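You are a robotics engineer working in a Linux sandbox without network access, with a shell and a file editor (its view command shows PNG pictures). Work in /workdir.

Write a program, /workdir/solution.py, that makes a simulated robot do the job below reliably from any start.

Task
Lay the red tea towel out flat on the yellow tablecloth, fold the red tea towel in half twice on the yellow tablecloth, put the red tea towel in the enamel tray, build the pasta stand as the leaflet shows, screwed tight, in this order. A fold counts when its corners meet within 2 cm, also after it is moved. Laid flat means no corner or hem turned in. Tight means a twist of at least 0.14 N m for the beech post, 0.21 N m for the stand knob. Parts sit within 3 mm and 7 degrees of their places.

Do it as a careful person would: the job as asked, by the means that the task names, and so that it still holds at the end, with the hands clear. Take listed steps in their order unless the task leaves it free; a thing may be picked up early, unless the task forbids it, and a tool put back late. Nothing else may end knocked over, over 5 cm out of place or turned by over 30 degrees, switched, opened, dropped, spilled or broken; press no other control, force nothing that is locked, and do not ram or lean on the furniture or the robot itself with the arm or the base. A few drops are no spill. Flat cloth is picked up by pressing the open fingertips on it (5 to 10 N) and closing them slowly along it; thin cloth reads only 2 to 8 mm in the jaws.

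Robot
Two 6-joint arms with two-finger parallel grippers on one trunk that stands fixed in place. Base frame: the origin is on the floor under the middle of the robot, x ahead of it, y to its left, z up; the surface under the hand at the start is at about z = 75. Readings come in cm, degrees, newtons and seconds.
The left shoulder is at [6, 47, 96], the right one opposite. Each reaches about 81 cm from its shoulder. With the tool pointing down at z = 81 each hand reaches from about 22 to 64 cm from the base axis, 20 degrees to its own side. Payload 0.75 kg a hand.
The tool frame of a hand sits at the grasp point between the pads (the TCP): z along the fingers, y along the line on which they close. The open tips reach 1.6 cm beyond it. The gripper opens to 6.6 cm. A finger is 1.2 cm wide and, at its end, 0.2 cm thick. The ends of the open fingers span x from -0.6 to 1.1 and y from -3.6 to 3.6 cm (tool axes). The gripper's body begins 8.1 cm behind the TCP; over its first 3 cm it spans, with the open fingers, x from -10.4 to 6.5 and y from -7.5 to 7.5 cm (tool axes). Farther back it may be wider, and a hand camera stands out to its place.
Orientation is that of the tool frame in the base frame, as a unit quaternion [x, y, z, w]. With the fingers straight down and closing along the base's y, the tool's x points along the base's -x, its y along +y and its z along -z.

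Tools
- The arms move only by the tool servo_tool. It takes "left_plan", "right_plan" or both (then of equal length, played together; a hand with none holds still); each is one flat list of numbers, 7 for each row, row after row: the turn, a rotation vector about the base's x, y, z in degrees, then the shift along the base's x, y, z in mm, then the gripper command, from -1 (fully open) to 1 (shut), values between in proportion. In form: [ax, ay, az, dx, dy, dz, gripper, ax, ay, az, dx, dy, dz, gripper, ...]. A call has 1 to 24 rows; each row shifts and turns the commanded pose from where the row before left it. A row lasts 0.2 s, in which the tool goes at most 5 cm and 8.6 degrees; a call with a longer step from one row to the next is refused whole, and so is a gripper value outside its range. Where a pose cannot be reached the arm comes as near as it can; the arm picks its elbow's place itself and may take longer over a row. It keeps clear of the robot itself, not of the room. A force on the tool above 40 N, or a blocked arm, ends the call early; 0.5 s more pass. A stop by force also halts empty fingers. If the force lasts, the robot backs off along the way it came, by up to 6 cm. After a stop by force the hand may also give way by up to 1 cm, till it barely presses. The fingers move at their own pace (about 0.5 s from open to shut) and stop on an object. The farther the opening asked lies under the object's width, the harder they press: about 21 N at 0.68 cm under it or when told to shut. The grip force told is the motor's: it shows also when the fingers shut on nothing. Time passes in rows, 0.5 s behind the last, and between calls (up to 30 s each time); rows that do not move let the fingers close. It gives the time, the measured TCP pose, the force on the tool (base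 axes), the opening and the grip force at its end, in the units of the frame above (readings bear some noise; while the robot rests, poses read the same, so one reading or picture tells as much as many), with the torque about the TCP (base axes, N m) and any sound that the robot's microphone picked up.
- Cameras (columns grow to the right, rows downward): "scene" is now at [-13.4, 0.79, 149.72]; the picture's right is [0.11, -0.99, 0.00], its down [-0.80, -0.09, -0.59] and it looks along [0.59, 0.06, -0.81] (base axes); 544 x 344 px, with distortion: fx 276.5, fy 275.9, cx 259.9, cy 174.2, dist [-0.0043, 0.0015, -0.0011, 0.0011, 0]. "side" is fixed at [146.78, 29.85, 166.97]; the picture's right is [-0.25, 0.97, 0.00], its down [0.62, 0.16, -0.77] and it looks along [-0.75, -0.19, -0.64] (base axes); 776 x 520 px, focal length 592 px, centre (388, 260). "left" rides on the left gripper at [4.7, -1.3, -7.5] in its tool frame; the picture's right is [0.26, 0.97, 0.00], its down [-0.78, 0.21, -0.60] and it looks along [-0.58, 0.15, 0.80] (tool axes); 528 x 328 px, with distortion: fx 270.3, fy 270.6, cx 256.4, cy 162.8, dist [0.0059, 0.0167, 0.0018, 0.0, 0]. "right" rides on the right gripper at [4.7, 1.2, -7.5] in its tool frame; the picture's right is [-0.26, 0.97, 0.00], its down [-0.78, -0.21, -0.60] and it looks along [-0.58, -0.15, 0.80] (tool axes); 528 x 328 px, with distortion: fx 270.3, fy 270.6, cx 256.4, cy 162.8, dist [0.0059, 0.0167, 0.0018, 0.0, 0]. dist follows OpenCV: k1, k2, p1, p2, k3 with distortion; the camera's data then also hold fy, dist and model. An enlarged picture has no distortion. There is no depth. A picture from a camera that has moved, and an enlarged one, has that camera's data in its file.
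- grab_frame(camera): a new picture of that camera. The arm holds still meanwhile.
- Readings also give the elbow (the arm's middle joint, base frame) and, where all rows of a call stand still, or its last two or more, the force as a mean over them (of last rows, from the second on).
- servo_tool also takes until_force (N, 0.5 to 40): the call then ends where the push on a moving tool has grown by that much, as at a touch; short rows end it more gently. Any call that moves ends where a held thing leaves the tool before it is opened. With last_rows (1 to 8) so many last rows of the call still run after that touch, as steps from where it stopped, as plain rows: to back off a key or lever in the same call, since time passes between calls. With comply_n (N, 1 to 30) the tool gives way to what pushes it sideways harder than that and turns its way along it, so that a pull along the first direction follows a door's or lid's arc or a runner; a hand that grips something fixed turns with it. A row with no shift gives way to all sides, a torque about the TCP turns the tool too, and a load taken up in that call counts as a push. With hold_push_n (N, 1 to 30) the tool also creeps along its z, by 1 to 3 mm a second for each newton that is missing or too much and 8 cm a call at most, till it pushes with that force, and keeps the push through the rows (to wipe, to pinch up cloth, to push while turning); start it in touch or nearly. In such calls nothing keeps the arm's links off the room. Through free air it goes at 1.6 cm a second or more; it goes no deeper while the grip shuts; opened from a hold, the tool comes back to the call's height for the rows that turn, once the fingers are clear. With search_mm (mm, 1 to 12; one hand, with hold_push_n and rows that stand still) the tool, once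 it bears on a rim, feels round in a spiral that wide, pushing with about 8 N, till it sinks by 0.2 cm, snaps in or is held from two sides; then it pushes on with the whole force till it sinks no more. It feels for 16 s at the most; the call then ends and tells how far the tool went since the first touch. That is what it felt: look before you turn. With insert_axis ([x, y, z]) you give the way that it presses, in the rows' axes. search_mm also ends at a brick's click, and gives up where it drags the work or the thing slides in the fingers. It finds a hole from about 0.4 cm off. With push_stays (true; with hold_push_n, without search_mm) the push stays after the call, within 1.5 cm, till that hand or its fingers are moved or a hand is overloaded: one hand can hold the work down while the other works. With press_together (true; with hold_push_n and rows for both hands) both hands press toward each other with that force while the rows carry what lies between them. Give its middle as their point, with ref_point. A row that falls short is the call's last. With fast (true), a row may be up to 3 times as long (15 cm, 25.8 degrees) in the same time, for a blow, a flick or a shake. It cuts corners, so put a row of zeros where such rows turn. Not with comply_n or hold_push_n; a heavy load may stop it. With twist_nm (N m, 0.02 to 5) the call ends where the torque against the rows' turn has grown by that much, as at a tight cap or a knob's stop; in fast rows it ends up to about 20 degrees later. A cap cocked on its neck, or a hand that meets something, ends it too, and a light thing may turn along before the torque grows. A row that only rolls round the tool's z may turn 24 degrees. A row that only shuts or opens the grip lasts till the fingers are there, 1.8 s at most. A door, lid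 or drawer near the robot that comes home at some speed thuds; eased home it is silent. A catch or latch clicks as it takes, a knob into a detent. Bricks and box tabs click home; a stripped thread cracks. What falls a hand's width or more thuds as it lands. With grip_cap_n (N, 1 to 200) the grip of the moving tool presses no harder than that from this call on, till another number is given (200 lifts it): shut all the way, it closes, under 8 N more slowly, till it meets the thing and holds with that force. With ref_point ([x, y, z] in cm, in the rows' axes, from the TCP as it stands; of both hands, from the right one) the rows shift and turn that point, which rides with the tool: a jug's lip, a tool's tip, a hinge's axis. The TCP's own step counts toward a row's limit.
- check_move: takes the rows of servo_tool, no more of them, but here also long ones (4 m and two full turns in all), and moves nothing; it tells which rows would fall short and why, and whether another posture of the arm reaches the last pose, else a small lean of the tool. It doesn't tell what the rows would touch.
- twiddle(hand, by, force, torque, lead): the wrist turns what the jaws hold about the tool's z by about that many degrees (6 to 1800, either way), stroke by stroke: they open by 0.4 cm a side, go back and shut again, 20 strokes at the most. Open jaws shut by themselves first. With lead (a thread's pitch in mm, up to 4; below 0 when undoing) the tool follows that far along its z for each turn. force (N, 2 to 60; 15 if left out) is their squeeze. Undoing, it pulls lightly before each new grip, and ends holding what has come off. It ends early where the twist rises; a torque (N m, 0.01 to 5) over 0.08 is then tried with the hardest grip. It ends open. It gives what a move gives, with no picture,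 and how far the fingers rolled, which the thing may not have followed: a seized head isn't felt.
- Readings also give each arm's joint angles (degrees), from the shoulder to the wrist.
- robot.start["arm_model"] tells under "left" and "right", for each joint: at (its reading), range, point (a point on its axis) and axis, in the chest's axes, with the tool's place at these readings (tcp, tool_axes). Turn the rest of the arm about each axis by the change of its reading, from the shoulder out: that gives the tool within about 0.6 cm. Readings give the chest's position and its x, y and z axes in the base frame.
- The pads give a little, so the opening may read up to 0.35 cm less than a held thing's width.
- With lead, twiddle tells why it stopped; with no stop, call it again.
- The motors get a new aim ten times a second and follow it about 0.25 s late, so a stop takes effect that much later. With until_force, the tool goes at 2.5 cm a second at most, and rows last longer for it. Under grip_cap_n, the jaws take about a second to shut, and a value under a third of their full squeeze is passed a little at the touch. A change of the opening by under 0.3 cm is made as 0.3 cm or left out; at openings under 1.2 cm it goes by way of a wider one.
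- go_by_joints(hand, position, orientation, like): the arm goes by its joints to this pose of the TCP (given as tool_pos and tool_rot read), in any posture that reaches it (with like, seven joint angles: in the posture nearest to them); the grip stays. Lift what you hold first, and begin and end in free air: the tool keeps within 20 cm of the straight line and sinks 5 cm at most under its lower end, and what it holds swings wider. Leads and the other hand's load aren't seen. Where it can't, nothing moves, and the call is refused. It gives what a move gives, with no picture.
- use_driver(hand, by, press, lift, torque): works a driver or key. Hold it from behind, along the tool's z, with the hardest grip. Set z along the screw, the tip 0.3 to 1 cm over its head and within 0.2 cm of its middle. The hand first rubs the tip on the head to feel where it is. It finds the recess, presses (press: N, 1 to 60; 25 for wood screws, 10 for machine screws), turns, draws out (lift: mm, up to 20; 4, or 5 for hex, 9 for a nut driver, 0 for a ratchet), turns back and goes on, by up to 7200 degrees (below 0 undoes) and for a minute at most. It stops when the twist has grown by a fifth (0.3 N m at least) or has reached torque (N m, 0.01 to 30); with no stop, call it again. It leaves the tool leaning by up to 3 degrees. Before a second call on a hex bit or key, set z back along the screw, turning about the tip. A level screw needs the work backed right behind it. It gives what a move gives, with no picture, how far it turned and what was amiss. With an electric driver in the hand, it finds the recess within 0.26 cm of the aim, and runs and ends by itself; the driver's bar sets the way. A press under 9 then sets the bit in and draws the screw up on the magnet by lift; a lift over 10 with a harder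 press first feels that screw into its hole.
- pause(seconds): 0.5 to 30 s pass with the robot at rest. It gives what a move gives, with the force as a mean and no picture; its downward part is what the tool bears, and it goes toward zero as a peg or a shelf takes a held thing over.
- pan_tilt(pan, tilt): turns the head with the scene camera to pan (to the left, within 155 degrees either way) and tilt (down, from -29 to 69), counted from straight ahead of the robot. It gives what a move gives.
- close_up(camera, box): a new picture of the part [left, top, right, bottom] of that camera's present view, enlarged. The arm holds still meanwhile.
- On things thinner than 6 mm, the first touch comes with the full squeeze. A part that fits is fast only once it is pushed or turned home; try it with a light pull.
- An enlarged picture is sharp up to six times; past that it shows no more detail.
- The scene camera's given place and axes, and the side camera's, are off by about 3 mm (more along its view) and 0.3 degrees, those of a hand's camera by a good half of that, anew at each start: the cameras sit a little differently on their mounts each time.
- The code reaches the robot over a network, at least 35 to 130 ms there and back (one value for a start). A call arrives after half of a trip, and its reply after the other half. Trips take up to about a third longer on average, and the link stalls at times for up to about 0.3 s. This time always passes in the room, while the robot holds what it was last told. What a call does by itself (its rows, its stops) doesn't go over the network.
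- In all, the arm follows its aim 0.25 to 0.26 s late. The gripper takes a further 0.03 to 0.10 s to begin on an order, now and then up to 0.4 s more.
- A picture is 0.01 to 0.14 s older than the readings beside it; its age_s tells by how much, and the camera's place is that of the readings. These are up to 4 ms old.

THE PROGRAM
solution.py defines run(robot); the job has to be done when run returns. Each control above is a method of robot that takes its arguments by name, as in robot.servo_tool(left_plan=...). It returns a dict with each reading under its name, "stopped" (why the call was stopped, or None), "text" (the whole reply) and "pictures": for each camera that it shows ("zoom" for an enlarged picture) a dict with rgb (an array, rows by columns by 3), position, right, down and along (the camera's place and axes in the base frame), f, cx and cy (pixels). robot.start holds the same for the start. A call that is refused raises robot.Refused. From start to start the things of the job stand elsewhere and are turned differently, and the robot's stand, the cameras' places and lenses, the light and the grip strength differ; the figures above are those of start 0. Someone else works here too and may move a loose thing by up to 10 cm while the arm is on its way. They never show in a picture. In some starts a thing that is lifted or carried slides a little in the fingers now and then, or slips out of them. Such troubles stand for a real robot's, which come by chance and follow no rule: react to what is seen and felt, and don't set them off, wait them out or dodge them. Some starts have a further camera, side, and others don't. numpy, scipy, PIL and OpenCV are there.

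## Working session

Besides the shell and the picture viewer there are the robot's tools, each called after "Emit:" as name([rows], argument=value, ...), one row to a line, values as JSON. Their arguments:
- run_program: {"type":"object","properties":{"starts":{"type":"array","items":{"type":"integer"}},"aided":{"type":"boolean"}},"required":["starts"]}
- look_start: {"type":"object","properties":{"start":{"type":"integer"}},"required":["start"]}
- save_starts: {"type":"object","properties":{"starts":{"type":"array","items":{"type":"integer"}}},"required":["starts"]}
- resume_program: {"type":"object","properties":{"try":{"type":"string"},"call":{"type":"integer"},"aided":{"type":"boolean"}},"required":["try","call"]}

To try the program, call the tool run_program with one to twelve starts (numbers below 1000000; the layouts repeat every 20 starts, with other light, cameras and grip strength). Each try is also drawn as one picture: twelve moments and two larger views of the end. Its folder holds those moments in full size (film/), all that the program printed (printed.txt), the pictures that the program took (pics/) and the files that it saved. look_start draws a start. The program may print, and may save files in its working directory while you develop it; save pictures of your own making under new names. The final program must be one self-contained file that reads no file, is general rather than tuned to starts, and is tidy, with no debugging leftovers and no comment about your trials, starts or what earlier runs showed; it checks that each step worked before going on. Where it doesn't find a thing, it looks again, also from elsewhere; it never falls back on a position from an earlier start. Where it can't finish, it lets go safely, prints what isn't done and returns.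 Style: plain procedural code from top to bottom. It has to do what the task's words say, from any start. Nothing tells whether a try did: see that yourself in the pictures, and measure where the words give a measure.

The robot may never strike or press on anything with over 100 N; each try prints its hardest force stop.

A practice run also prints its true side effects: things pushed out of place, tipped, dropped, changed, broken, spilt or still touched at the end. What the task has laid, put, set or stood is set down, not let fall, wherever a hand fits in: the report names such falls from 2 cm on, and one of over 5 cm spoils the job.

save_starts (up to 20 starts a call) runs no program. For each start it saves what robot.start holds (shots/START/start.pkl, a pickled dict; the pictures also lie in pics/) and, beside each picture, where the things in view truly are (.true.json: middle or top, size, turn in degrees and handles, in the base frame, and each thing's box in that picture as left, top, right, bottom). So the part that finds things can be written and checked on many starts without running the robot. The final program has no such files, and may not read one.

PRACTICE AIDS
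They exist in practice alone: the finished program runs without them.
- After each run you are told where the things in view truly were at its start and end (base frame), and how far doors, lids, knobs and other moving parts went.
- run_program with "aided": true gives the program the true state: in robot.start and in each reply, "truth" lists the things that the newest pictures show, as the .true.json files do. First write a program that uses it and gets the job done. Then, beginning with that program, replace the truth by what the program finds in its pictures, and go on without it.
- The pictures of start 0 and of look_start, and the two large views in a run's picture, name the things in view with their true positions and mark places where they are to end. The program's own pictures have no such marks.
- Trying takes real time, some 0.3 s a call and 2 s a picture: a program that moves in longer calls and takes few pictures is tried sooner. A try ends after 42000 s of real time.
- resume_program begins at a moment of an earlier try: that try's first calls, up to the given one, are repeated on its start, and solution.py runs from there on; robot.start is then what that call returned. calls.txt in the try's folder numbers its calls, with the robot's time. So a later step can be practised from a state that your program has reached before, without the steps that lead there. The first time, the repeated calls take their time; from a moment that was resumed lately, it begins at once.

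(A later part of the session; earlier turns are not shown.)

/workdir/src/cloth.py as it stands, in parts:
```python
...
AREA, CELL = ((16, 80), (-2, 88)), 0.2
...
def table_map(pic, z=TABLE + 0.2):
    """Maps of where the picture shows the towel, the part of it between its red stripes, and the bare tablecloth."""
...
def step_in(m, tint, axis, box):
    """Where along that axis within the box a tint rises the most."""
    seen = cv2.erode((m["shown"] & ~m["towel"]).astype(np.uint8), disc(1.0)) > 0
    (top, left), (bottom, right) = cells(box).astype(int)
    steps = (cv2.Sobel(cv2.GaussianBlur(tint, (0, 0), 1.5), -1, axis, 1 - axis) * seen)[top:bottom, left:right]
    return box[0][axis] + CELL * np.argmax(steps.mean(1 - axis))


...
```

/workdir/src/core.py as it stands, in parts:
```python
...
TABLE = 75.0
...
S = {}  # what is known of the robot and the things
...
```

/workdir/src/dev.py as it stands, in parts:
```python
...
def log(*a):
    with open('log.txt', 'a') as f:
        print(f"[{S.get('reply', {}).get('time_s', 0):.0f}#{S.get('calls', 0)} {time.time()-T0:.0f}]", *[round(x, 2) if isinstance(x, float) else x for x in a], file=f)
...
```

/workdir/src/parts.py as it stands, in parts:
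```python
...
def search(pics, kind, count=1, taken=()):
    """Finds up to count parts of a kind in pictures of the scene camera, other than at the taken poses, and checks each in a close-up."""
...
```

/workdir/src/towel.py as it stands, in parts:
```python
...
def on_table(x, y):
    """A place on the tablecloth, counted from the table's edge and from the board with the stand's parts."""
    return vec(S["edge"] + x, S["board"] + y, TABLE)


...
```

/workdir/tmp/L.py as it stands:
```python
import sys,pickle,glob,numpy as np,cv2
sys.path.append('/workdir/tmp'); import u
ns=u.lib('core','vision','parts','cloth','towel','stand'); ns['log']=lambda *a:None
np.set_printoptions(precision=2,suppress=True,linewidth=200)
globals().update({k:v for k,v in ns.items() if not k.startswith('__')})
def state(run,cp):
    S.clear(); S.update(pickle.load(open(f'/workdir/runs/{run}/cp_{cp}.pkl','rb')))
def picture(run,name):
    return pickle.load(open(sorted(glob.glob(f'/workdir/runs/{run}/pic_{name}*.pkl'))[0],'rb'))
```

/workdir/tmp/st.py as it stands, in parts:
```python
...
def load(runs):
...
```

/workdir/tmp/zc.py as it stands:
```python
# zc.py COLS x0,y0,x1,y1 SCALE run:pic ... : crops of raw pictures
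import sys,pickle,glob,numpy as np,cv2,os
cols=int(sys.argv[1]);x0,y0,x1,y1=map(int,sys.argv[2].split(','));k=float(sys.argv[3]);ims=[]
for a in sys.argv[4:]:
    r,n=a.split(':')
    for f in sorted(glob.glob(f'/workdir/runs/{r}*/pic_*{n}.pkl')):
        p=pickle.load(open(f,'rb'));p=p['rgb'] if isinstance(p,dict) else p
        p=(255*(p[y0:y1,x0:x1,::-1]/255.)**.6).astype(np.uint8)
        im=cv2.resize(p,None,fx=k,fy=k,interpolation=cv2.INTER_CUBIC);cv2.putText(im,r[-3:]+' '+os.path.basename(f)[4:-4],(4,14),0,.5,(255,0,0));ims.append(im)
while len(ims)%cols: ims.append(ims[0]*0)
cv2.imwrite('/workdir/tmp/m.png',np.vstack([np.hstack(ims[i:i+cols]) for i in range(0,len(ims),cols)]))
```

View /workdir/tmp/m.png

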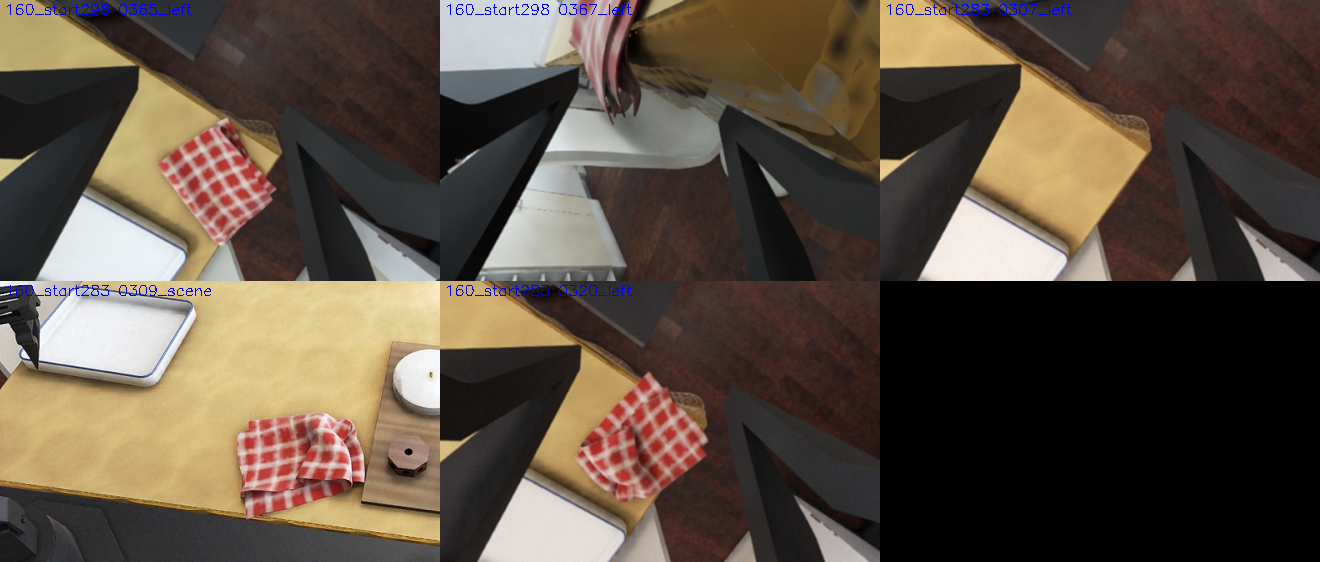

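```bash
cd /workdir; for d in runs/160_* runs/157_*; do echo -n "$(basename $d | sed 's/_start/ /') "; grep -E ' yaw [0-9]+$|hangs left|carried left|does not reach' $d/log.txt | head -5 | sed -E 's/.*(hangs|carried) left \[[^]]*\] (t[-0-9.]*).*/\2/; s/.*\] yaw/yaw/; s/.*AGAIN/AGAIN/' | tr '\n' ' '; grep overhang $d/log.txt | sed -n 2p | sed -E 's/.*yaw ([0-9]+).*/turned \1/'; echo; done | grep yaw; grep -n "def posture" -A42 src/core.py; grep -n "def carry" -A22 src/core.py
```

```text
160 281 yaw 42 t-27.96 t-25.99 t-28.46 t-28.53 turned 64
160 282 yaw 46 t-27.95 t-26.23 t-28.38 t-28.06 turned 61
160 283 yaw 44 t-27.50 t-26.25 t-28.07 t-27.84 turned 78
160 284 yaw 46 t-27.17 t-26.12 t-27.32 t-27.38 turned 63
160 287 yaw 40 t-27.17 t-25.76 t-27.59 t-27.56 turned 66
160 288 yaw 46 t-27.03 t-25.41 t-27.18 t-27.39 turned 53
160 291 yaw 38 t-27.05 t-25.76 t-27.20 t-27.82 turned 66
160 298 yaw 62 t-29.93 t-28.42 t-5.80 AGAIN the left arm does not reach [47.0, 68.0, 80.0] turned 63
157 260 yaw 42 t-27.04 t-25.22 t-27.88 t-27.22 turned 56
157 261 yaw 44 t-27.33 t-25.28 t-27.69 t-27.73 turned 55
157 262 yaw 42 t-27.81 t-25.80 t-28.36 t-28.21 turned 57
157 264 yaw 48 t-28.17 t-26.58 t-28.68 t-28.57 turned 63
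157 265 yaw 40 t-27.54 t-25.59 t-28.21 t-27.92 turned 60
157 272 yaw 46 t-27.95 t-26.33 t-28.23 t-28.52 turned 57
157 273 yaw 48 t-28.66 t-26.93 t-28.73 t-28.91 turned 53
157 274 yaw 50 t-28.29 t-26.67 t-28.68 t-28.70 turned 65
157 275 yaw 40 t-26.96 t-25.74 t-27.00 t-27.47 turned 65
157 276 yaw 40 t-27.01 t-25.09 t-27.64 t-27.22 turned 53
157 277 yaw 30 t-26.28 t-24.60 t-26.70 t-26.85 turned 61
157 279 yaw 42 t-27.11 t-25.53 t-27.61 t-27.44 turned 57
150:def posture(hand, p, R):
151-    """Joint angles with the elbow up and the wrist bent down for a tool pose, or None."""
152-    m = S["model"][hand]
153-    way = bearing(p - 20 * R[:, 2] - shoulder(hand))
154-    base = m["at"][0] + wrap(way - bearing(m["point"][4] - m["point"][1])) * np.sign(m["axis"][0][2])
155-    seeds = [vec(base, 25, 70, 0, 70, roll) for roll in range(-150, 151, 30)]
156-    q, reached = inverse(hand, p, R, min(seeds, key=lambda s: norm(rotvec(forward(hand, s)[1] @ R.T))))
157-    return q if reached and q[2] > 24 and q[4] > 12 and abs(q[3]) < 110 else None
158-
159-
160-def setup(robot):
161-    start = robot.start
162-    S.clear()
163-    S.update(robot=robot, model={}, errors={}, mount={}, lens={}, q={}, slack={}, grip={}, opening={}, force={}, sights={}, held={},
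164-             built=[], filled=[], strays=set(), misled={})
165-    origin, axes = vec(*start["chest position"]), np.array(start["chest axes"], float).T
166-    for hand in HANDS:
167-        m = start["arm_model"][hand]
168-        S["model"][hand] = dict(
169-            at=vec(*m["at"])[JOINTS], range=np.array(m["range"])[JOINTS],
170-            point=np.array(m["point"])[JOINTS] @ axes.T + origin, axis=unit(np.array(m["axis"])[JOINTS] @ axes.T),
171-            tcp=axes @ m["tcp"] + origin, axes=Rotation.from_matrix(axes @ np.array(m["tool_axes"]).T).as_matrix())
172-        S["errors"][hand], S["slack"][hand], S["sights"][hand] = np.zeros(14), np.zeros(6), []
173-        S["grip"][hand] = start[hand + "_opening"]
174-    note(start)
175-    S["aim"] = {hand: forward(hand, S["q"][hand])[1] for hand in HANDS}
176-
177-
178-def note(reply):
179-    """Keeps the readings of a reply; the joint angles are sharpened by the finer tool readings."""
180-    for hand in HANDS:
181-        if hand + "_tool_pos" in reply:
182-            q = vec(*reply[hand + "_joint angles"])[JOINTS]
183-            p, R, J = forward(hand, q)
184-            e = np.r_[reply[hand + "_tool_pos"] - p, rotvec(Rotation.from_quat(reply[hand + "_tool_rot"]).as_matrix() @ R.T)]
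185-            weight = vec(5, 5, 5, 1, 1, 1)
186-            J = J * weight[:, None]
187-            S["q"][hand] = q + np.linalg.solve(J.T @ J + np.eye(6), J.T @ (e * weight))
188-            S["opening"][hand] = reply[hand + "_opening"]
189-            S["force"][hand] = vec(*reply.get(hand + "_mean force", reply[hand + "_contact_force"]))
190-            S["reply"] = reply
191-    return reply
192-
290:def carry(paths, step=2.5, least=0.08, **options):
291-    """Takes what the hands hold along their paths, and tells whether they still hold it."""
292-    ways = lines(paths, step)
293-    for _ in range(4):
294-        stopped = follow(ways, **options)["stopped"]
295-        if not stopped or min(S["opening"][hand] for hand in ways) < least:
296-            break
297-        done = int(np.argmin(sum(np.linalg.norm(np.array(way) - S["q"][hand], axis=1) for hand, way in ways.items())))
298-        ways = {hand: way[min(done + 1, len(way) - 1):] for hand, way in ways.items()}
299-    return min(S["opening"][hand] for hand in ways) >= least
300-
301-
302-def straight(hand, poses, step=3.0):
303-    return lines({hand: poses}, step)[hand]
304-
305-
306-def move(hand, p, R=None, step=3.0, opening=None, **options):
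307-    R = pose(hand)[1] if R is None else R
308-    return follow({hand: straight(hand, [(np.array(p, float), R)], step)}, None if opening is None else {hand: opening}, **options)
309-
310-
311-def shift(hand, by, **options):
312-    return move(hand, pose(hand)[0] + by, **options)
```

```bash
cd /workdir/tmp; cat > sd2.py <<'E'
from L import *
import re,os
for d in sorted(glob.glob('/workdir/runs/160_*')+glob.glob('/workdir/runs/15[2-7]_*')):
    L=open(d+'/log.txt').read() if os.path.exists(d+'/log.txt') else ''
    m_=re.search(r'#(\d+) \d+\] overhang ([\d.]+)',L)
    if not m_ or not os.path.exists(d+'/cp_flat.pkl'): continue
    n=int(m_[1]); r=os.path.basename(d); state(r,'flat')
    fs=[f for k in range(n-4,n+1) for f in glob.glob(d+'/pic_%04d_left.pkl'%k)]
    if not fs: continue
    m=table_map(pickle.load(open(fs[-1],'rb')),TABLE)
    box=(on_table(3, 55), (S["edge"] + 18, AREA[1][1] - 1, TABLE))
    print(r[:3],r[-3:],m_[2],'%.1f %.1f'%(step_in(m,-m['bare'].astype(np.float32),1,box),step_in(m,-m['tints'][2],1,box)),end=' | ')
E
python3 sd2.py
```

```text
152 140 76.5 76.3 76.3 | 152 141 77.3 77.1 77.1 | 152 142 77.1 76.9 76.9 | 152 144 76.9 76.7 76.7 | 152 146 72.3 72.1 72.1 | 152 147 77.9 77.7 77.7 | 152 170 71.7 71.5 71.3 | 152 171 76.5 76.3 75.7 | 153 180 76.9 76.5 76.5 | 153 181 76.7 76.5 76.5 | 153 182 76.3 76.1 76.1 | 153 183 77.3 76.9 76.9 | 153 185 76.3 75.9 75.9 | 153 186 71.3 70.9 70.9 | 153 188 76.5 76.3 76.3 | 153 189 77.3 76.9 76.9 | 153 192 76.9 76.5 76.7 | 153 193 76.5 76.1 76.1 | 153 197 71.3 70.9 70.9 | 155 201 76.9 76.9 76.5 | 155 202 76.3 75.9 76.1 | 155 203 77.3 76.9 76.9 | 155 204 77.9 77.5 77.5 | 155 205 76.3 75.9 75.9 | 155 206 71.9 71.7 71.7 | 155 207 77.1 76.7 76.7 | 155 211 76.9 76.5 76.5 | 156 240 77.7 77.5 76.9 | 156 242 76.9 76.7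 76.7 | 156 243 77.1 76.7 76.7 | 156 244 77.5 77.1 77.3 | 156 246 71.5 71.1 71.1 | 156 247 76.5 76.1 76.1 | 156 248 76.9 76.5 76.5 | 156 249 75.5 75.1 75.3 | 156 251 77.5 77.1 77.3 | 156 258 82.3 81.9 81.9 | 157 260 76.7 76.5 76.5 | 157 261 77.3 76.9 76.9 | 157 262 76.3 75.9 76.1 | 157 264 77.9 77.5 77.5 | 157 265 76.5 76.3 76.3 | 157 272 77.3 76.9 76.9 | 157 273 77.1 76.7 76.9 | 157 274 77.9 77.5 77.5 | 157 275 76.3 76.1 76.1 | 157 276 76.5 76.1 76.1 | 157 277 71.9 71.5 71.5 | 157 279 76.5 76.1 76.1 | 160 280 85.1 76.3 75.9 | 160 281 76.5 76.1 76.3 | 160 282 77.1 76.7 76.9 | 160 283 77.7 77.5 77.5 | 160 284 76.7 76.5 76.5 | 160 287 76.9 76.5 76.7 | 160 288 77.1 76.7 76.9 | 160 291 76.7 76.5 76.5 | 160 298 82.9 82.5 82.5 | 
```

```bash
cd /workdir; for k in 283 286 282; do echo $k; grep -E 'ERR|shut |pinched left|SWING' runs/160_start$k/log.txt | sed -E 's/^\[[0-9]*#([0-9]*) [0-9]*\] */\1 /; s/F\[[^]]*\]//g' | cut -c1-125 | tail -22; done
```

```text
283
233 SWING [7.66 7.66] edge [-0.96 -0.39] excess [-0.28  2.13] along [7.27 6.68]
235 SWING [7.66 8.48] edge [ 0.03 -0.02] excess [-1.6   1.65] along [6.45 5.55]
239 SWING [6.5  9.05] edge [0.86 0.16] excess [-1.19  0.75] along [6.72 4.78]
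243 SWING [6.5  9.05] edge [0.01 0.03] excess [0.14 0.84] along [7.51 4.93]
245 SWING [6.5  9.67] edge [ 0.23 -0.08] excess [-0.56  0.98] along [7.07 4.39]
248 SWING [ 6.5  10.21] edge [ 0.07 -0.01] excess [-0.33  0.42] along [7.47 3.8 ]
252 ERR released W5.4 01:0.7(-0.1,-0.6,-0.4) 03:4.0(-3.9,0.8,-0.4) 02:5.4(-5.3,-0.5,-1.1)
257 ERR pressed W5.5 01:0.8(-0.2,-0.7,-0.4) 03:4.2(-4.1,0.7,-0.4) 02:5.5(-5.4,-0.6,-1.1)
262 ERR now W4.3 01:0.6(-0.2,-0.6,-0.1) 03:2.3(-1.1,0.5,-1.9) 02:3.0(2.9,0.8,-0.4)
275 ERR JOGGED W3.5 01:0.6(-0.1,-0.6,-0.1) 03:2.1(-0.2,1.2,-1.7) 02:2.9(2.8,0.6,0.0)
281 ERR PATTED W3.5 01:0.6(-0.1,-0.6,-0.1) 03:2.1(-0.2,1.2,-1.7) 02:2.9(2.8,0.6,0.0)
294 ERR JOGGED W4.7 01:0.6(0.0,-0.6,-0.2) 03:3.1(-1.1,1.1,-2.7) 02:2.8(2.7,0.8,0.0)
300 ERR PATTED W4.9 01:0.7(0.0,-0.7,-0.2) 03:3.1(-0.5,0.0,-3.1) 02:3.3(3.1,1.0,0.0)
328 ERR CLAMPED W4.7 01:0.8(0.6,-0.5,-0.2) 03:2.0(0.4,-1.1,-1.6) 02:3.3(1.0,3.1,0.5)
329 ERR HANGS W12.0 03:2.5(-1.4,2.1,0.1) 12:7.7(5.4,5.5,0.1) 13:12.0(-2.9,-1.0,-11.6)
332 ERR CARRIED W7.7 03:1.3(0.1,1.3,-0.1) 12:7.7(0.9,7.6,-0.2)
333 ERR CARRIED W7.9 01:4.8(3.6,-2.6,1.7) 03:1.3(0.8,-1.0,0.4) 02:7.1(4.7,5.2,1.4)
334 ERR CARRIED W7.9 01:4.3(3.6,-1.8,1.5) 03:1.3(1.0,-0.8,0.1) 02:7.5(4.2,6.1,1.4)
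338 ERR IN W7.8 01:4.4(3.7,-1.7,1.6) 03:1.1(0.9,-0.7,-0.1) 02:7.6(4.2,6.1,1.5)
360 ERR PATTED W8.7 01:3.5(-0.1,-3.4,0.9) 03:1.0(-0.8,-0.6,0.0) 02:8.1(7.6,-2.6,0.7)
365 ERR PASS W8.7 01:3.5(-0.1,-3.4,0.9) 03:1.0(-0.8,-0.6,0.0) 02:8.1(7.6,-2.6,0.7)
367 ERR END W8.7 01:3.5(-0.1,-3.4,0.9) 03:1.0(-0.8,-0.6,0.0) 02:8.1(7.6,-2.6,0.7)
286
259 ERR released W9.0 01:9.0(-9.0,0.6,0.4) 32:4.9(-4.9,0.4,-0.4)
263 ERR pressed W9.1 01:9.1(-9.1,0.5,0.4) 32:4.9(-4.9,0.5,-0.4)
277 ERR now W0.9 01:0.8(0.5,0.4,-0.5) 32:0.9(0.6,0.1,-0.7)
296 ERR PATTED W0.8 01:0.8(0.5,-0.4,-0.4) 32:0.6(-0.1,0.0,-0.6)
308 ERR PATTED W0.8 01:0.8(0.5,-0.5,-0.4) 32:0.4(-0.1,-0.1,-0.4)
312 ERR now W0.8 01:0.8(0.5,-0.5,-0.4) 32:0.5(-0.1,-0.1,-0.5)
340 shut left [40.3 22.  75.3] t0.56 o1.18  right [38.9  9.1 75.6] t0.55 o0.82 
346 pinched left [39.8 22.  75.8] t1.25 o0.23  right [38.2  9.1 75.6] t0.66 o0.69 
350 ERR drawn W3.1 01:0.5(-0.2,-0.4,-0.2) 32:3.1(1.8,0.5,-2.5)
354 SWING [7.66 7.66] edge [-0.21 -0.08] excess [1.41 1.43] along [6.72 6.4 ]
356 SWING [8.09 8.42] edge [ 0.   -0.06] excess [0.76 0.88] along [5.91 5.64]
358 SWING [8.69 8.96] edge [ 0.08 -0.28] excess [0.21 0.66] along [5.33 5.42]
360 SWING [8.69 9.17] edge [-0.23 -0.62] excess [0.16 0.93] along [5.29 5.33]
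362 SWING [8.69 9.27] edge [ 0.04 -0.62] excess [-0.16  1.06] along [5.19 5.5 ]
364 SWING [8.69 9.1 ] edge [-0.03 -0.18] excess [-0.52  0.75] along [5.2  5.01]
366 SWING [8.69 9.55] edge [-0.19  0.02] excess [-2.22  0.23] along [5.45 4.44]
370 SWING [6.7  9.55] edge [ 0.07 -0.17] excess [-1.45  0.12] along [7.1  4.67]
374 ERR released W4.1 01:0.4(0.1,0.4,-0.1) 03:3.7(-2.0,-3.1,-0.4) 02:2.5(0.5,-2.5,0.0)
378 ERR pressed W4.1 01:0.4(0.1,0.4,-0.1) 03:3.7(-2.0,-3.1,-0.4) 02:2.6(0.5,-2.6,0.1)
383 ERR now W4.9 01:0.3(-0.2,0.2,-0.1) 03:4.8(-2.0,-4.3,-0.3) 02:2.5(0.6,-2.4,0.0)
383 ERR PASS W4.9 01:0.3(-0.2,0.2,-0.1) 03:4.8(-2.0,-4.3,-0.3) 02:2.5(0.6,-2.4,0.0)
395 ERR END W4.9 01:0.3(-0.2,0.2,-0.1) 03:4.8(-2.0,-4.3,-0.3) 02:2.5(0.6,-2.4,0.0)
282
287 SWING [7.66 7.66] edge [-1.2  -1.51] excess [-0.97  0.97] along [7.54 7.66]
291 SWING [6.5  6.94] edge [ 0.   -0.02] excess [-1.03  0.75] along [7.47 6.87]
295 SWING [6.5  6.94] edge [-0.02  0.06] excess [-1.02  0.59] along [7.46 7.07]
299 SWING [6.5  6.94] edge [ 0.03 -0.01] excess [-1.77  1.15] along [7.4  6.71]
303 SWING [6.5  7.89] edge [ 0.14 -0.55] excess [-2.23  1.95] along [7.34 6.84]
307 SWING [6.5  7.88] edge [-0.17  0.62] excess [-1.79  0.71] along [7.67 5.45]
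311 SWING [6.5  7.88] edge [ 0.19 -0.67] excess [-2.39  1.58] along [7.27 6.61]
315 SWING [6.5  7.99] edge [ 0.06 -0.17] excess [-2.14  1.19] along [7.45 6.08]
319 ERR released W5.8 01:5.6(-3.4,-4.5,-0.1) 03:5.2(-4.7,-1.1,-1.8) 02:1.3(0.0,0.1,-1.3)
323 ERR pressed W5.9 01:5.7(-3.5,-4.5,-0.1) 03:4.9(-4.4,-0.9,-1.9) 02:1.3(0.1,0.0,-1.3)
328 ERR now W5.9 01:5.5(-2.3,-5.0,-0.2) 03:3.3(-2.4,-1.3,-1.8) 02:1.7(1.1,-0.3,-1.2)
340 ERR JOGGED W5.6 01:4.8(-1.3,-4.6,-0.2) 03:2.9(-1.7,-1.2,-2.0) 02:2.1(2.1,-0.2,-0.1)
346 ERR PATTED W6.0 01:4.9(-1.3,-4.7,-0.2) 03:3.1(-1.8,-1.5,-2.0) 02:2.5(2.5,0.0,-0.3)
358 ERR JOGGED W6.0 01:4.8(-1.1,-4.7,-0.2) 03:3.0(-1.6,-1.5,-2.1) 02:2.5(2.5,0.1,0.0)
364 ERR PATTED W6.1 01:4.8(-1.1,-4.7,-0.2) 03:3.0(-1.6,-1.5,-2.1) 02:2.6(2.6,0.1,0.0)
391 ERR CLAMPED W6.5 01:5.0(1.3,-4.8,-0.1) 03:2.8(-0.5,-1.9,-2.0) 02:2.7(2.1,1.6,0.7)
396 ERR CARRIED W9.0 12:9.0(3.7,8.2,0.2)
397 ERR CARRIED W11.3 01:11.3(11.1,1.3,1.4) 03:5.1(4.8,-1.5,0.6) 12:9.2(3.7,8.4,0.1) 13:6.9(-6.3,-2.8,-0.8)
398 ERR CARRIED W10.1 01:10.1(9.3,4.0,0.7) 03:5.5(4.8,-2.6,0.7) 12:9.4(1.6,9.3,0.3) 13:8.0(-4.5,-6.6,0.0)
402 ERR IN W10.1 01:10.1(9.3,3.9,0.9) 03:5.6(4.9,-2.6,0.9) 12:9.3(1.8,9.1,0.3) 13:7.8(-4.4,-6.5,0.0)
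405 ERR PASS W10.1 01:10.1(9.3,3.9,0.9) 03:5.6(4.9,-2.6,0.9) 12:9.3(1.8,9.1,0.3) 13:7.8(-4.4,-6.5,0.0)
416 ERR END W10.3 01:10.3(4.2,-9.4,0.6) 03:5.6(-2.4,-5.0,0.9) 12:9.4(9.3,-1.1,0.7) 13:7.9(-6.6,4.4,0.3)
```

```bash
cd /workdir/tmp; cat > sw2.py <<'E'
import re,glob,sys,os,numpy as np
rows=[]
for R in sys.argv[1:]:
  for d in sorted(glob.glob(f'/workdir/runs/{R}_*')):
    if not os.path.exists(d+'/log.txt'): continue
    L=open(d+'/log.txt').read().split('\n')
    sw=[];now=None;last=None;f1=None;dr=None
    for l in L:
        m=re.search(r'SWING \[(.*?)\] edge \[(.*?)\] excess \[(.*?)\] along \[(.*?)\]',l)
        if m:
            v=[np.array(x.split(),float) for x in m.groups()]
            if v[0][0]<10.9: sw.append(v)
        if 'ERR now' in l:
            if sw and now is None: now=l.split('ERR now ')[1]; break
            f1=l.split('ERR now ')[1].split()[0]
        if 'ERR drawn' in l: dr=l.split('ERR drawn ')[1].split()[0]
    if sw and now: rows.append((len(sw),os.path.basename(d)[-3:],f1,dr,sw,now))
rows.sort(key=lambda r:r[0])
for n,k,f1,dr,sw,now in rows:
    f=lambda a:'%.1f,%.1f'%tuple(a)
    print(n,k,f1,dr,'e0',f(sw[0][2]),'r',f(sw[-1][0]),'e',f(sw[-1][2]),re.sub(r':[\d.]+\(','(',now))
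E
python3 sw2.py 155 156 157 160
```

```text
1 273 W0.9 W3.4 e0 -0.5,0.6 r 7.7,7.7 e -0.5,0.6 W6.4 01(-2.8,-1.2,-0.2) 03(-3.8,-0.4,-0.4) 02(1.3,3.4,0.0)
1 290 W0.9 W11.2 e0 0.0,0.0 r 7.7,7.7 e 0.0,0.0 W1.9 01(-0.2,0.0,-0.9) 12(0.0,-0.3,-1.0) 02(-0.2,-0.3,-1.9)
2 202 W0.7 W1.2 e0 1.0,0.7 r 9.1,9.1 e 0.3,0.2 W1.6 01(-0.2,0.3,-0.2) 03(-0.8,-0.4,-0.9) 02(0.5,0.5,-0.7)
2 203 W0.7 W3.8 e0 0.9,0.5 r 8.8,8.7 e 0.4,0.4 W2.1 01(-0.2,0.6,-0.2) 03(-0.7,-1.0,-1.5) 02(0.3,0.5,-0.4)
2 205 W1.3 W2.7 e0 1.2,0.4 r 8.9,8.5 e 0.5,0.1 W2.1 01(-0.2,0.3,-0.1) 03(0.1,0.4,-1.2) 02(1.1,1.8,0.0)
2 247 W0.6 W1.7 e0 1.1,0.4 r 8.3,8.3 e 0.5,0.2 W1.7 01(-0.2,0.1,-0.2) 03(0.0,0.0,-1.0) 02(1.1,1.0,-0.1)
2 258 W1.0 W1.4 e0 1.1,1.3 r 7.7,8.5 e 0.5,0.4 W2.3 01(-0.4,0.1,-0.2) 03(-0.8,-0.2,-1.4) 02(0.9,1.1,-0.7)
2 265 W1.0 W1.6 e0 0.1,0.6 r 7.7,7.8 e -0.1,0.4 W4.9 01(-1.6,-0.7,-0.3) 03(-0.3,3.5,-0.5) 02(2.4,2.0,-0.9)
3 200 W0.6 W1.3 e0 -0.1,1.3 r 8.6,9.6 e 0.1,0.4 W3.1 01(-1.2,-0.1,0.0) 03(-1.7,-1.0,-0.1) 02(0.7,0.9,-0.8)
3 201 W0.9 W3.7 e0 1.0,0.6 r 9.4,9.3 e 0.5,0.2 W2.3 01(-0.1,0.3,-0.2) 03(0.2,-0.4,-1.4) 02(1.7,0.7,0.0)
3 204 W1.1 W1.7 e0 1.0,0.6 r 8.2,9.3 e 0.5,0.2 W1.8 01(0.1,0.2,0.0) 03(0.3,-0.1,-1.5) 02(1.3,1.0,-0.7)
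3 206 W0.9 W1.5 e0 0.8,1.5 r 9.1,10.2 e 0.0,0.0 W3.2 01(-1.1,-0.1,-0.3) 03(-2.0,-0.9,-1.1) 02(0.2,1.3,-2.0)
3 210 W1.4 W1.9 e0 0.7,0.3 r 9.5,8.5 e 0.3,0.2 W4.4 01(-0.2,0.4,-0.2) 03(-0.7,-1.5,-0.2) 02(2.8,1.2,-0.4)
3 211 W0.6 W3.5 e0 1.5,0.6 r 9.8,9.3 e 0.0,0.0 W1.8 01(0.1,0.0,-0.2) 03(1.0,-0.6,-0.5) 02(1.7,0.5,-0.3)
3 242 W1.2 W1.2 e0 1.4,0.3 r 8.1,8.8 e 0.6,0.1 W3.5 01(-0.2,0.5,0.0) 03(1.6,1.4,-0.6) 02(2.1,2.8,0.1)
3 243 W1.1 W2.0 e0 1.0,1.8 r 8.0,9.5 e 0.4,0.4 W3.4 01(-1.7,-0.5,-0.3) 03(-0.9,-0.9,-1.0) 02(1.3,0.8,-1.4)
3 244 W0.9 W1.8 e0 0.6,1.3 r 8.8,8.9 e -0.5,0.5 W2.2 01(-0.2,-0.2,0.0) 03(-1.4,-0.7,0.2) 02(0.5,0.3,-0.3)
3 246 W0.9 W1.2 e0 0.9,1.1 r 8.3,9.0 e -0.1,0.5 W3.0 01(-0.2,0.3,-0.5) 03(-1.1,0.0,-2.3) 02(1.2,1.5,-1.1)
3 251 W0.9 W1.4 e0 1.1,1.0 r 8.7,8.8 e 0.4,0.4 W1.8 01(-0.2,0.2,-0.2) 03(-0.3,0.2,-1.3) 02(1.0,1.3,-0.7)
3 261 W1.3 W1.4 e0 0.9,1.5 r 8.6,9.3 e 0.3,0.4 W1.6 01(-0.2,0.4,-0.2) 03(0.4,0.1,-1.1) 02(0.9,1.0,-0.8)
3 262 W1.3 W4.0 e0 1.4,0.7 r 8.9,8.9 e 0.5,0.3 W2.7 01(-0.2,0.4,-0.2) 03(-1.3,-0.8,-1.1) 02(0.4,1.2,-0.4)
3 274 W1.2 W1.3 e0 1.0,1.0 r 8.6,8.4 e 0.4,0.4 W2.3 01(-0.3,0.3,-0.2) 03(-1.7,-0.9,-0.3) 02(-0.2,0.7,-0.9)
3 276 W1.0 W1.3 e0 1.0,1.2 r 8.4,9.1 e 0.6,0.3 W1.9 01(-0.1,-0.2,-0.1) 03(0.7,-0.1,-1.2) 02(1.5,0.7,-0.6)
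3 277 W0.8 W3.4 e0 1.3,0.6 r 9.0,8.7 e 0.4,0.2 W2.8 01(0.0,0.3,-0.2) 03(-2.0,-1.1,-1.5) 02(0.1,0.2,-0.4)
3 287 W1.2 W3.5 e0 0.7,1.2 r 8.4,9.1 e 0.5,0.4 W2.3 01(-0.3,0.3,-0.3) 03(-0.8,-0.3,-1.4) 02(0.5,1.2,-0.3)
3 298 W1.0 W1.8 e0 0.8,1.1 r 8.5,8.8 e 0.3,0.5 W2.8 01(-1.4,-1.0,0.5) 03(-1.6,-1.2,-0.3) 02(0.6,0.5,-0.2)
4 240 W0.8 W3.9 e0 2.1,1.5 r 9.2,10.0 e 0.0,0.0 W3.2 01(-0.5,-0.3,-0.1) 03(-1.1,-0.2,-1.9) 02(1.1,0.9,0.1)
4 249 W0.9 W1.0 e0 1.0,1.5 r 8.6,9.2 e 0.4,0.2 W2.2 01(-0.2,-0.1,0.0) 03(-1.0,-0.3,-1.4) 02(0.7,0.4,-0.2)
4 260 W1.2 W0.6 e0 0.5,3.9 r 8.8,11.9 e 0.1,0.6 W4.1 01(-0.6,-0.1,-0.2) 03(-1.2,-0.3,-2.4) 02(2.2,1.1,-0.7)
4 279 W0.7 W3.5 e0 1.4,0.6 r 10.0,8.8 e 0.0,0.0 W2.5 01(-0.1,0.2,-0.1) 03(-1.3,-1.6,-1.2) 02(0.4,0.1,-0.4)
4 280 W0.9 W3.4 e0 1.0,1.6 r 8.6,9.7 e 0.3,0.2 W3.2 01(-0.6,-0.8,-0.2) 03(-1.3,-0.8,-1.4) 02(1.4,0.6,-0.3)
4 284 W1.1 W1.4 e0 1.4,1.1 r 9.1,8.9 e 0.5,0.2 W1.8 01(0.0,-0.2,-0.2) 03(0.0,-0.1,-1.2) 02(1.1,0.9,-0.1)
4 288 W0.8 W1.3 e0 1.6,1.3 r 9.7,9.2 e 0.6,0.4 W2.6 01(-0.1,-0.1,-0.1) 03(-1.1,-1.0,-2.1) 02(0.7,-0.1,-0.6)
5 207 W3.9 W4.6 e0 0.8,4.8 r 10.7,12.0 e -0.2,1.6 W5.0 01(-2.3,-4.4,0.0) 03(-2.4,-4.3,-0.2) 02(1.4,-4.0,-0.3)
5 238 W0.8 W0.4 e0 -0.3,3.5 r 7.2,12.0 e -2.0,1.8 W5.7 01(-0.5,0.1,-0.1) 12(4.9,3.0,0.1) 02(4.4,3.1,0.0)
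5 248 W0.7 W1.1 e0 1.4,3.8 r 9.5,11.9 e 0.4,-0.1 W4.5 01(-1.2,-0.5,-0.2) 03(-0.9,-0.6,-1.7) 02(2.5,2.0,-0.3)
5 264 W0.8 W1.4 e0 -0.0,1.2 r 7.7,10.1 e -0.5,0.4 W2.4 01(-0.1,0.2,-0.2) 03(0.5,1.0,-1.1) 02(1.5,1.5,-1.2)
5 272 W0.8 W0.9 e0 -0.2,3.8 r 8.4,12.0 e 0.4,0.1 W4.2 01(-1.0,-0.5,-0.1) 03(-0.1,-0.3,-1.4) 02(2.8,1.3,0.1)
5 281 W3.6 W4.4 e0 1.2,1.8 r 9.3,9.8 e -0.2,0.5 W5.9 01(-2.3,-4.7,0.0) 03(-1.7,-3.6,-1.0) 02(-0.9,-5.8,-0.3)
5 291 W1.4 W3.7 e0 1.9,1.9 r 9.5,10.0 e 0.2,0.3 W4.0 01(-1.9,-3.5,0.0) 03(-1.7,-1.8,-1.1) 02(-0.1,-2.9,-1.1)
6 275 W0.6 W2.3 e0 1.3,2.0 r 8.1,11.6 e 0.1,0.3 W4.1 01(-2.0,-0.8,0.3) 12(3.5,1.8,-1.0) 02(1.5,1.0,-0.7)
6 283 W1.4 W1.3 e0 -0.3,2.1 r 6.5,10.2 e -0.3,0.4 W4.3 01(-0.2,-0.6,-0.1) 03(-1.1,0.5,-1.9) 02(2.9,0.8,-0.4)
8 245 W1.3 W2.8 e0 -1.8,-1.3 r 6.5,11.4 e -5.4,0.7 W5.3 01(-0.2,0.1,-0.7) 32(5.2,-0.8,0.7)
8 282 W3.9 W5.6 e0 -1.0,1.0 r 6.5,8.0 e -2.1,1.2 W5.9 01(-2.3,-5.0,-0.2) 03(-2.4,-1.3,-1.8) 02(1.1,-0.3,-1.2)
8 286 W0.8 W3.1 e0 1.4,1.4 r 6.7,9.6 e -1.4,0.1 W4.9 01(-0.2,0.2,-0.1) 03(-2.0,-4.3,-0.3) 02(0.6,-2.4,0.0)
```

```bash
cd /workdir/tmp; cat > op2.py <<'E'
import re,glob,sys,os,numpy as np
rows=[]
for R in sys.argv[1:]:
  for d in sorted(glob.glob(f'/workdir/runs/{R}_*')):
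    if not os.path.exists(d+'/log.txt'): continue
    L=open(d+'/log.txt').read().split('\n')
    idx=[i for i,l in enumerate(L) if re.search(r'SWING \[7\.66',l)]
    if not idx: continue
    i=idx[0]; j=max(k for k in range(i) if ' shut left' in L[k])
    o=[re.findall(r' o([\d.]+)',l) for l in L[j:i] if re.search(r' (shut|bear|pinched|drawn) left',l)]
    e=np.array(re.search(r'excess \[(.*?)\]',L[i])[1].split(),float)
    now=[l.split('ERR now ')[1].split()[0] for l in L[i:] if 'ERR now' in l][:1]
    call=re.search(r'#(\d+)',L[j])[1]
    rows.append((e[1],R,d[-3:],call,' '.join(x[0] for x in o),'| R',o[0][1],o[-1][1],*now))
for r in sorted(rows): print(*r)
E
python3 op2.py 155 156 157 160
```

```text
-1.34 156 245 239 0.26 0.24 0.24 0.24 | R 0.26 0.24 W5.3
0.0 160 290 221 1.1 1.12 1.12 1.17 1.15 1.17 1.12 1.12 1.12 | R 0.22 0.22 W1.9
0.35 156 242 243 0.44 0.42 0.42 0.42 | R 0.78 0.38 W3.5
0.36 156 247 230 0.84 0.81 0.81 0.81 | R 1.1 1.1 W1.7
0.58 157 273 250 0.78 0.43 0.43 0.43 | R 0.84 0.43 W6.4
0.58 157 277 239 0.29 0.29 0.29 0.29 | R 0.65 0.36 W2.8
0.6 157 265 243 0.42 0.4 0.4 0.39 | R 0.45 0.36 W4.9
0.64 157 279 326 1.19 1.12 0.79 0.3 0.3 0.3 | R 0.86 0.43 W2.5
0.66 157 262 256 1.1 0.29 0.29 0.29 0.29 | R 0.7 0.38 W2.7
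0.97 156 251 306 0.66 0.61 0.61 0.61 | R 1.1 1.06 W1.8
0.97 160 282 277 0.86 0.27 0.27 0.25 | R 0.72 0.46 W5.9
1.01 157 274 244 0.69 0.67 0.67 0.64 | R 0.51 0.39 W2.3
1.05 160 284 309 1.07 1.07 0.22 0.22 0.22 0.22 | R 0.81 0.26 W1.8
1.1 156 246 255 0.78 0.61 0.61 0.61 | R 1.05 1.05 W3.0
1.11 160 298 275 0.6 0.6 0.6 0.6 | R 1.01 0.34 W2.8
1.17 157 264 243 0.65 0.45 0.45 0.45 | R 0.16 0.13 W2.4
1.2 160 287 278 0.97 0.95 0.82 0.82 0.82 | R 0.97 0.97 W2.3
1.22 157 276 296 0.64 0.44 0.44 0.44 | R 0.44 0.35 W1.9
1.29 156 244 298 0.83 0.62 0.62 0.62 | R 0.6 0.41 W2.2
1.3 160 288 304 0.7 0.66 0.66 0.66 | R 0.38 0.38 W2.6
1.31 156 258 350 0.68 0.46 0.46 0.46 | R 0.97 0.38 W2.3
1.43 160 286 340 1.18 1.18 0.99 0.23 0.23 0.23 0.23 | R 0.82 0.34 W4.9
1.5 156 240 234 1.13 1.21 1.09 1.05 1.05 1.01 | R 0.9 0.86 W3.2
1.51 156 249 302 0.7 0.7 0.7 0.68 | R 0.75 0.42 W2.2
1.54 157 261 260 0.71 0.47 0.47 0.47 | R 1.18 1.08 W1.6
1.55 160 280 256 1.12 0.32 0.31 0.31 0.31 | R 1.07 1.0 W3.2
1.81 156 243 239 0.72 0.65 0.65 0.65 | R 0.95 0.95 W3.4
1.82 160 281 318 0.7 0.4 0.4 0.4 | R 0.6 0.33 W5.9
1.85 160 291 315 0.78 0.7 0.7 0.68 | R 1.15 1.02 W4.0
1.97 157 275 318 1.03 1.15 1.15 1.13 1.13 1.13 | R 1.12 1.03 W4.1
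2.13 160 283 223 0.76 0.48 0.48 0.48 | R 0.5 0.29 W4.3
3.77 157 272 261 1.1 1.17 1.08 1.03 1.03 1.03 | R 0.79 0.33 W4.2
3.79 156 248 337 1.12 1.1 1.12 1.05 1.05 1.04 | R 1.1 1.04 W4.5
3.92 157 260 276 1.12 1.14 1.1 1.03 1.03 1.03 | R 0.8 0.67 W4.1
```

```bash
cd /workdir; ls runs/157_start272 | grep -E 'pic_02(5[5-9]|6[0-9])'
```

```text
pic_0260_left.pkl
pic_0262_left.pkl
pic_0266_left.pkl
```

```bash
cd /workdir; python3 tmp/zc.py 3 130,60,430,300 1.5 157_start272:0260_left 157_start272:0262_left 157_start272:0266_left 157_start260:0275_left 157_start260:0277_left 157_start260:0281_left 157_start276:0295_left 157_start276:0297_left 157_start276:0299_left
```

```text
(no output)
```

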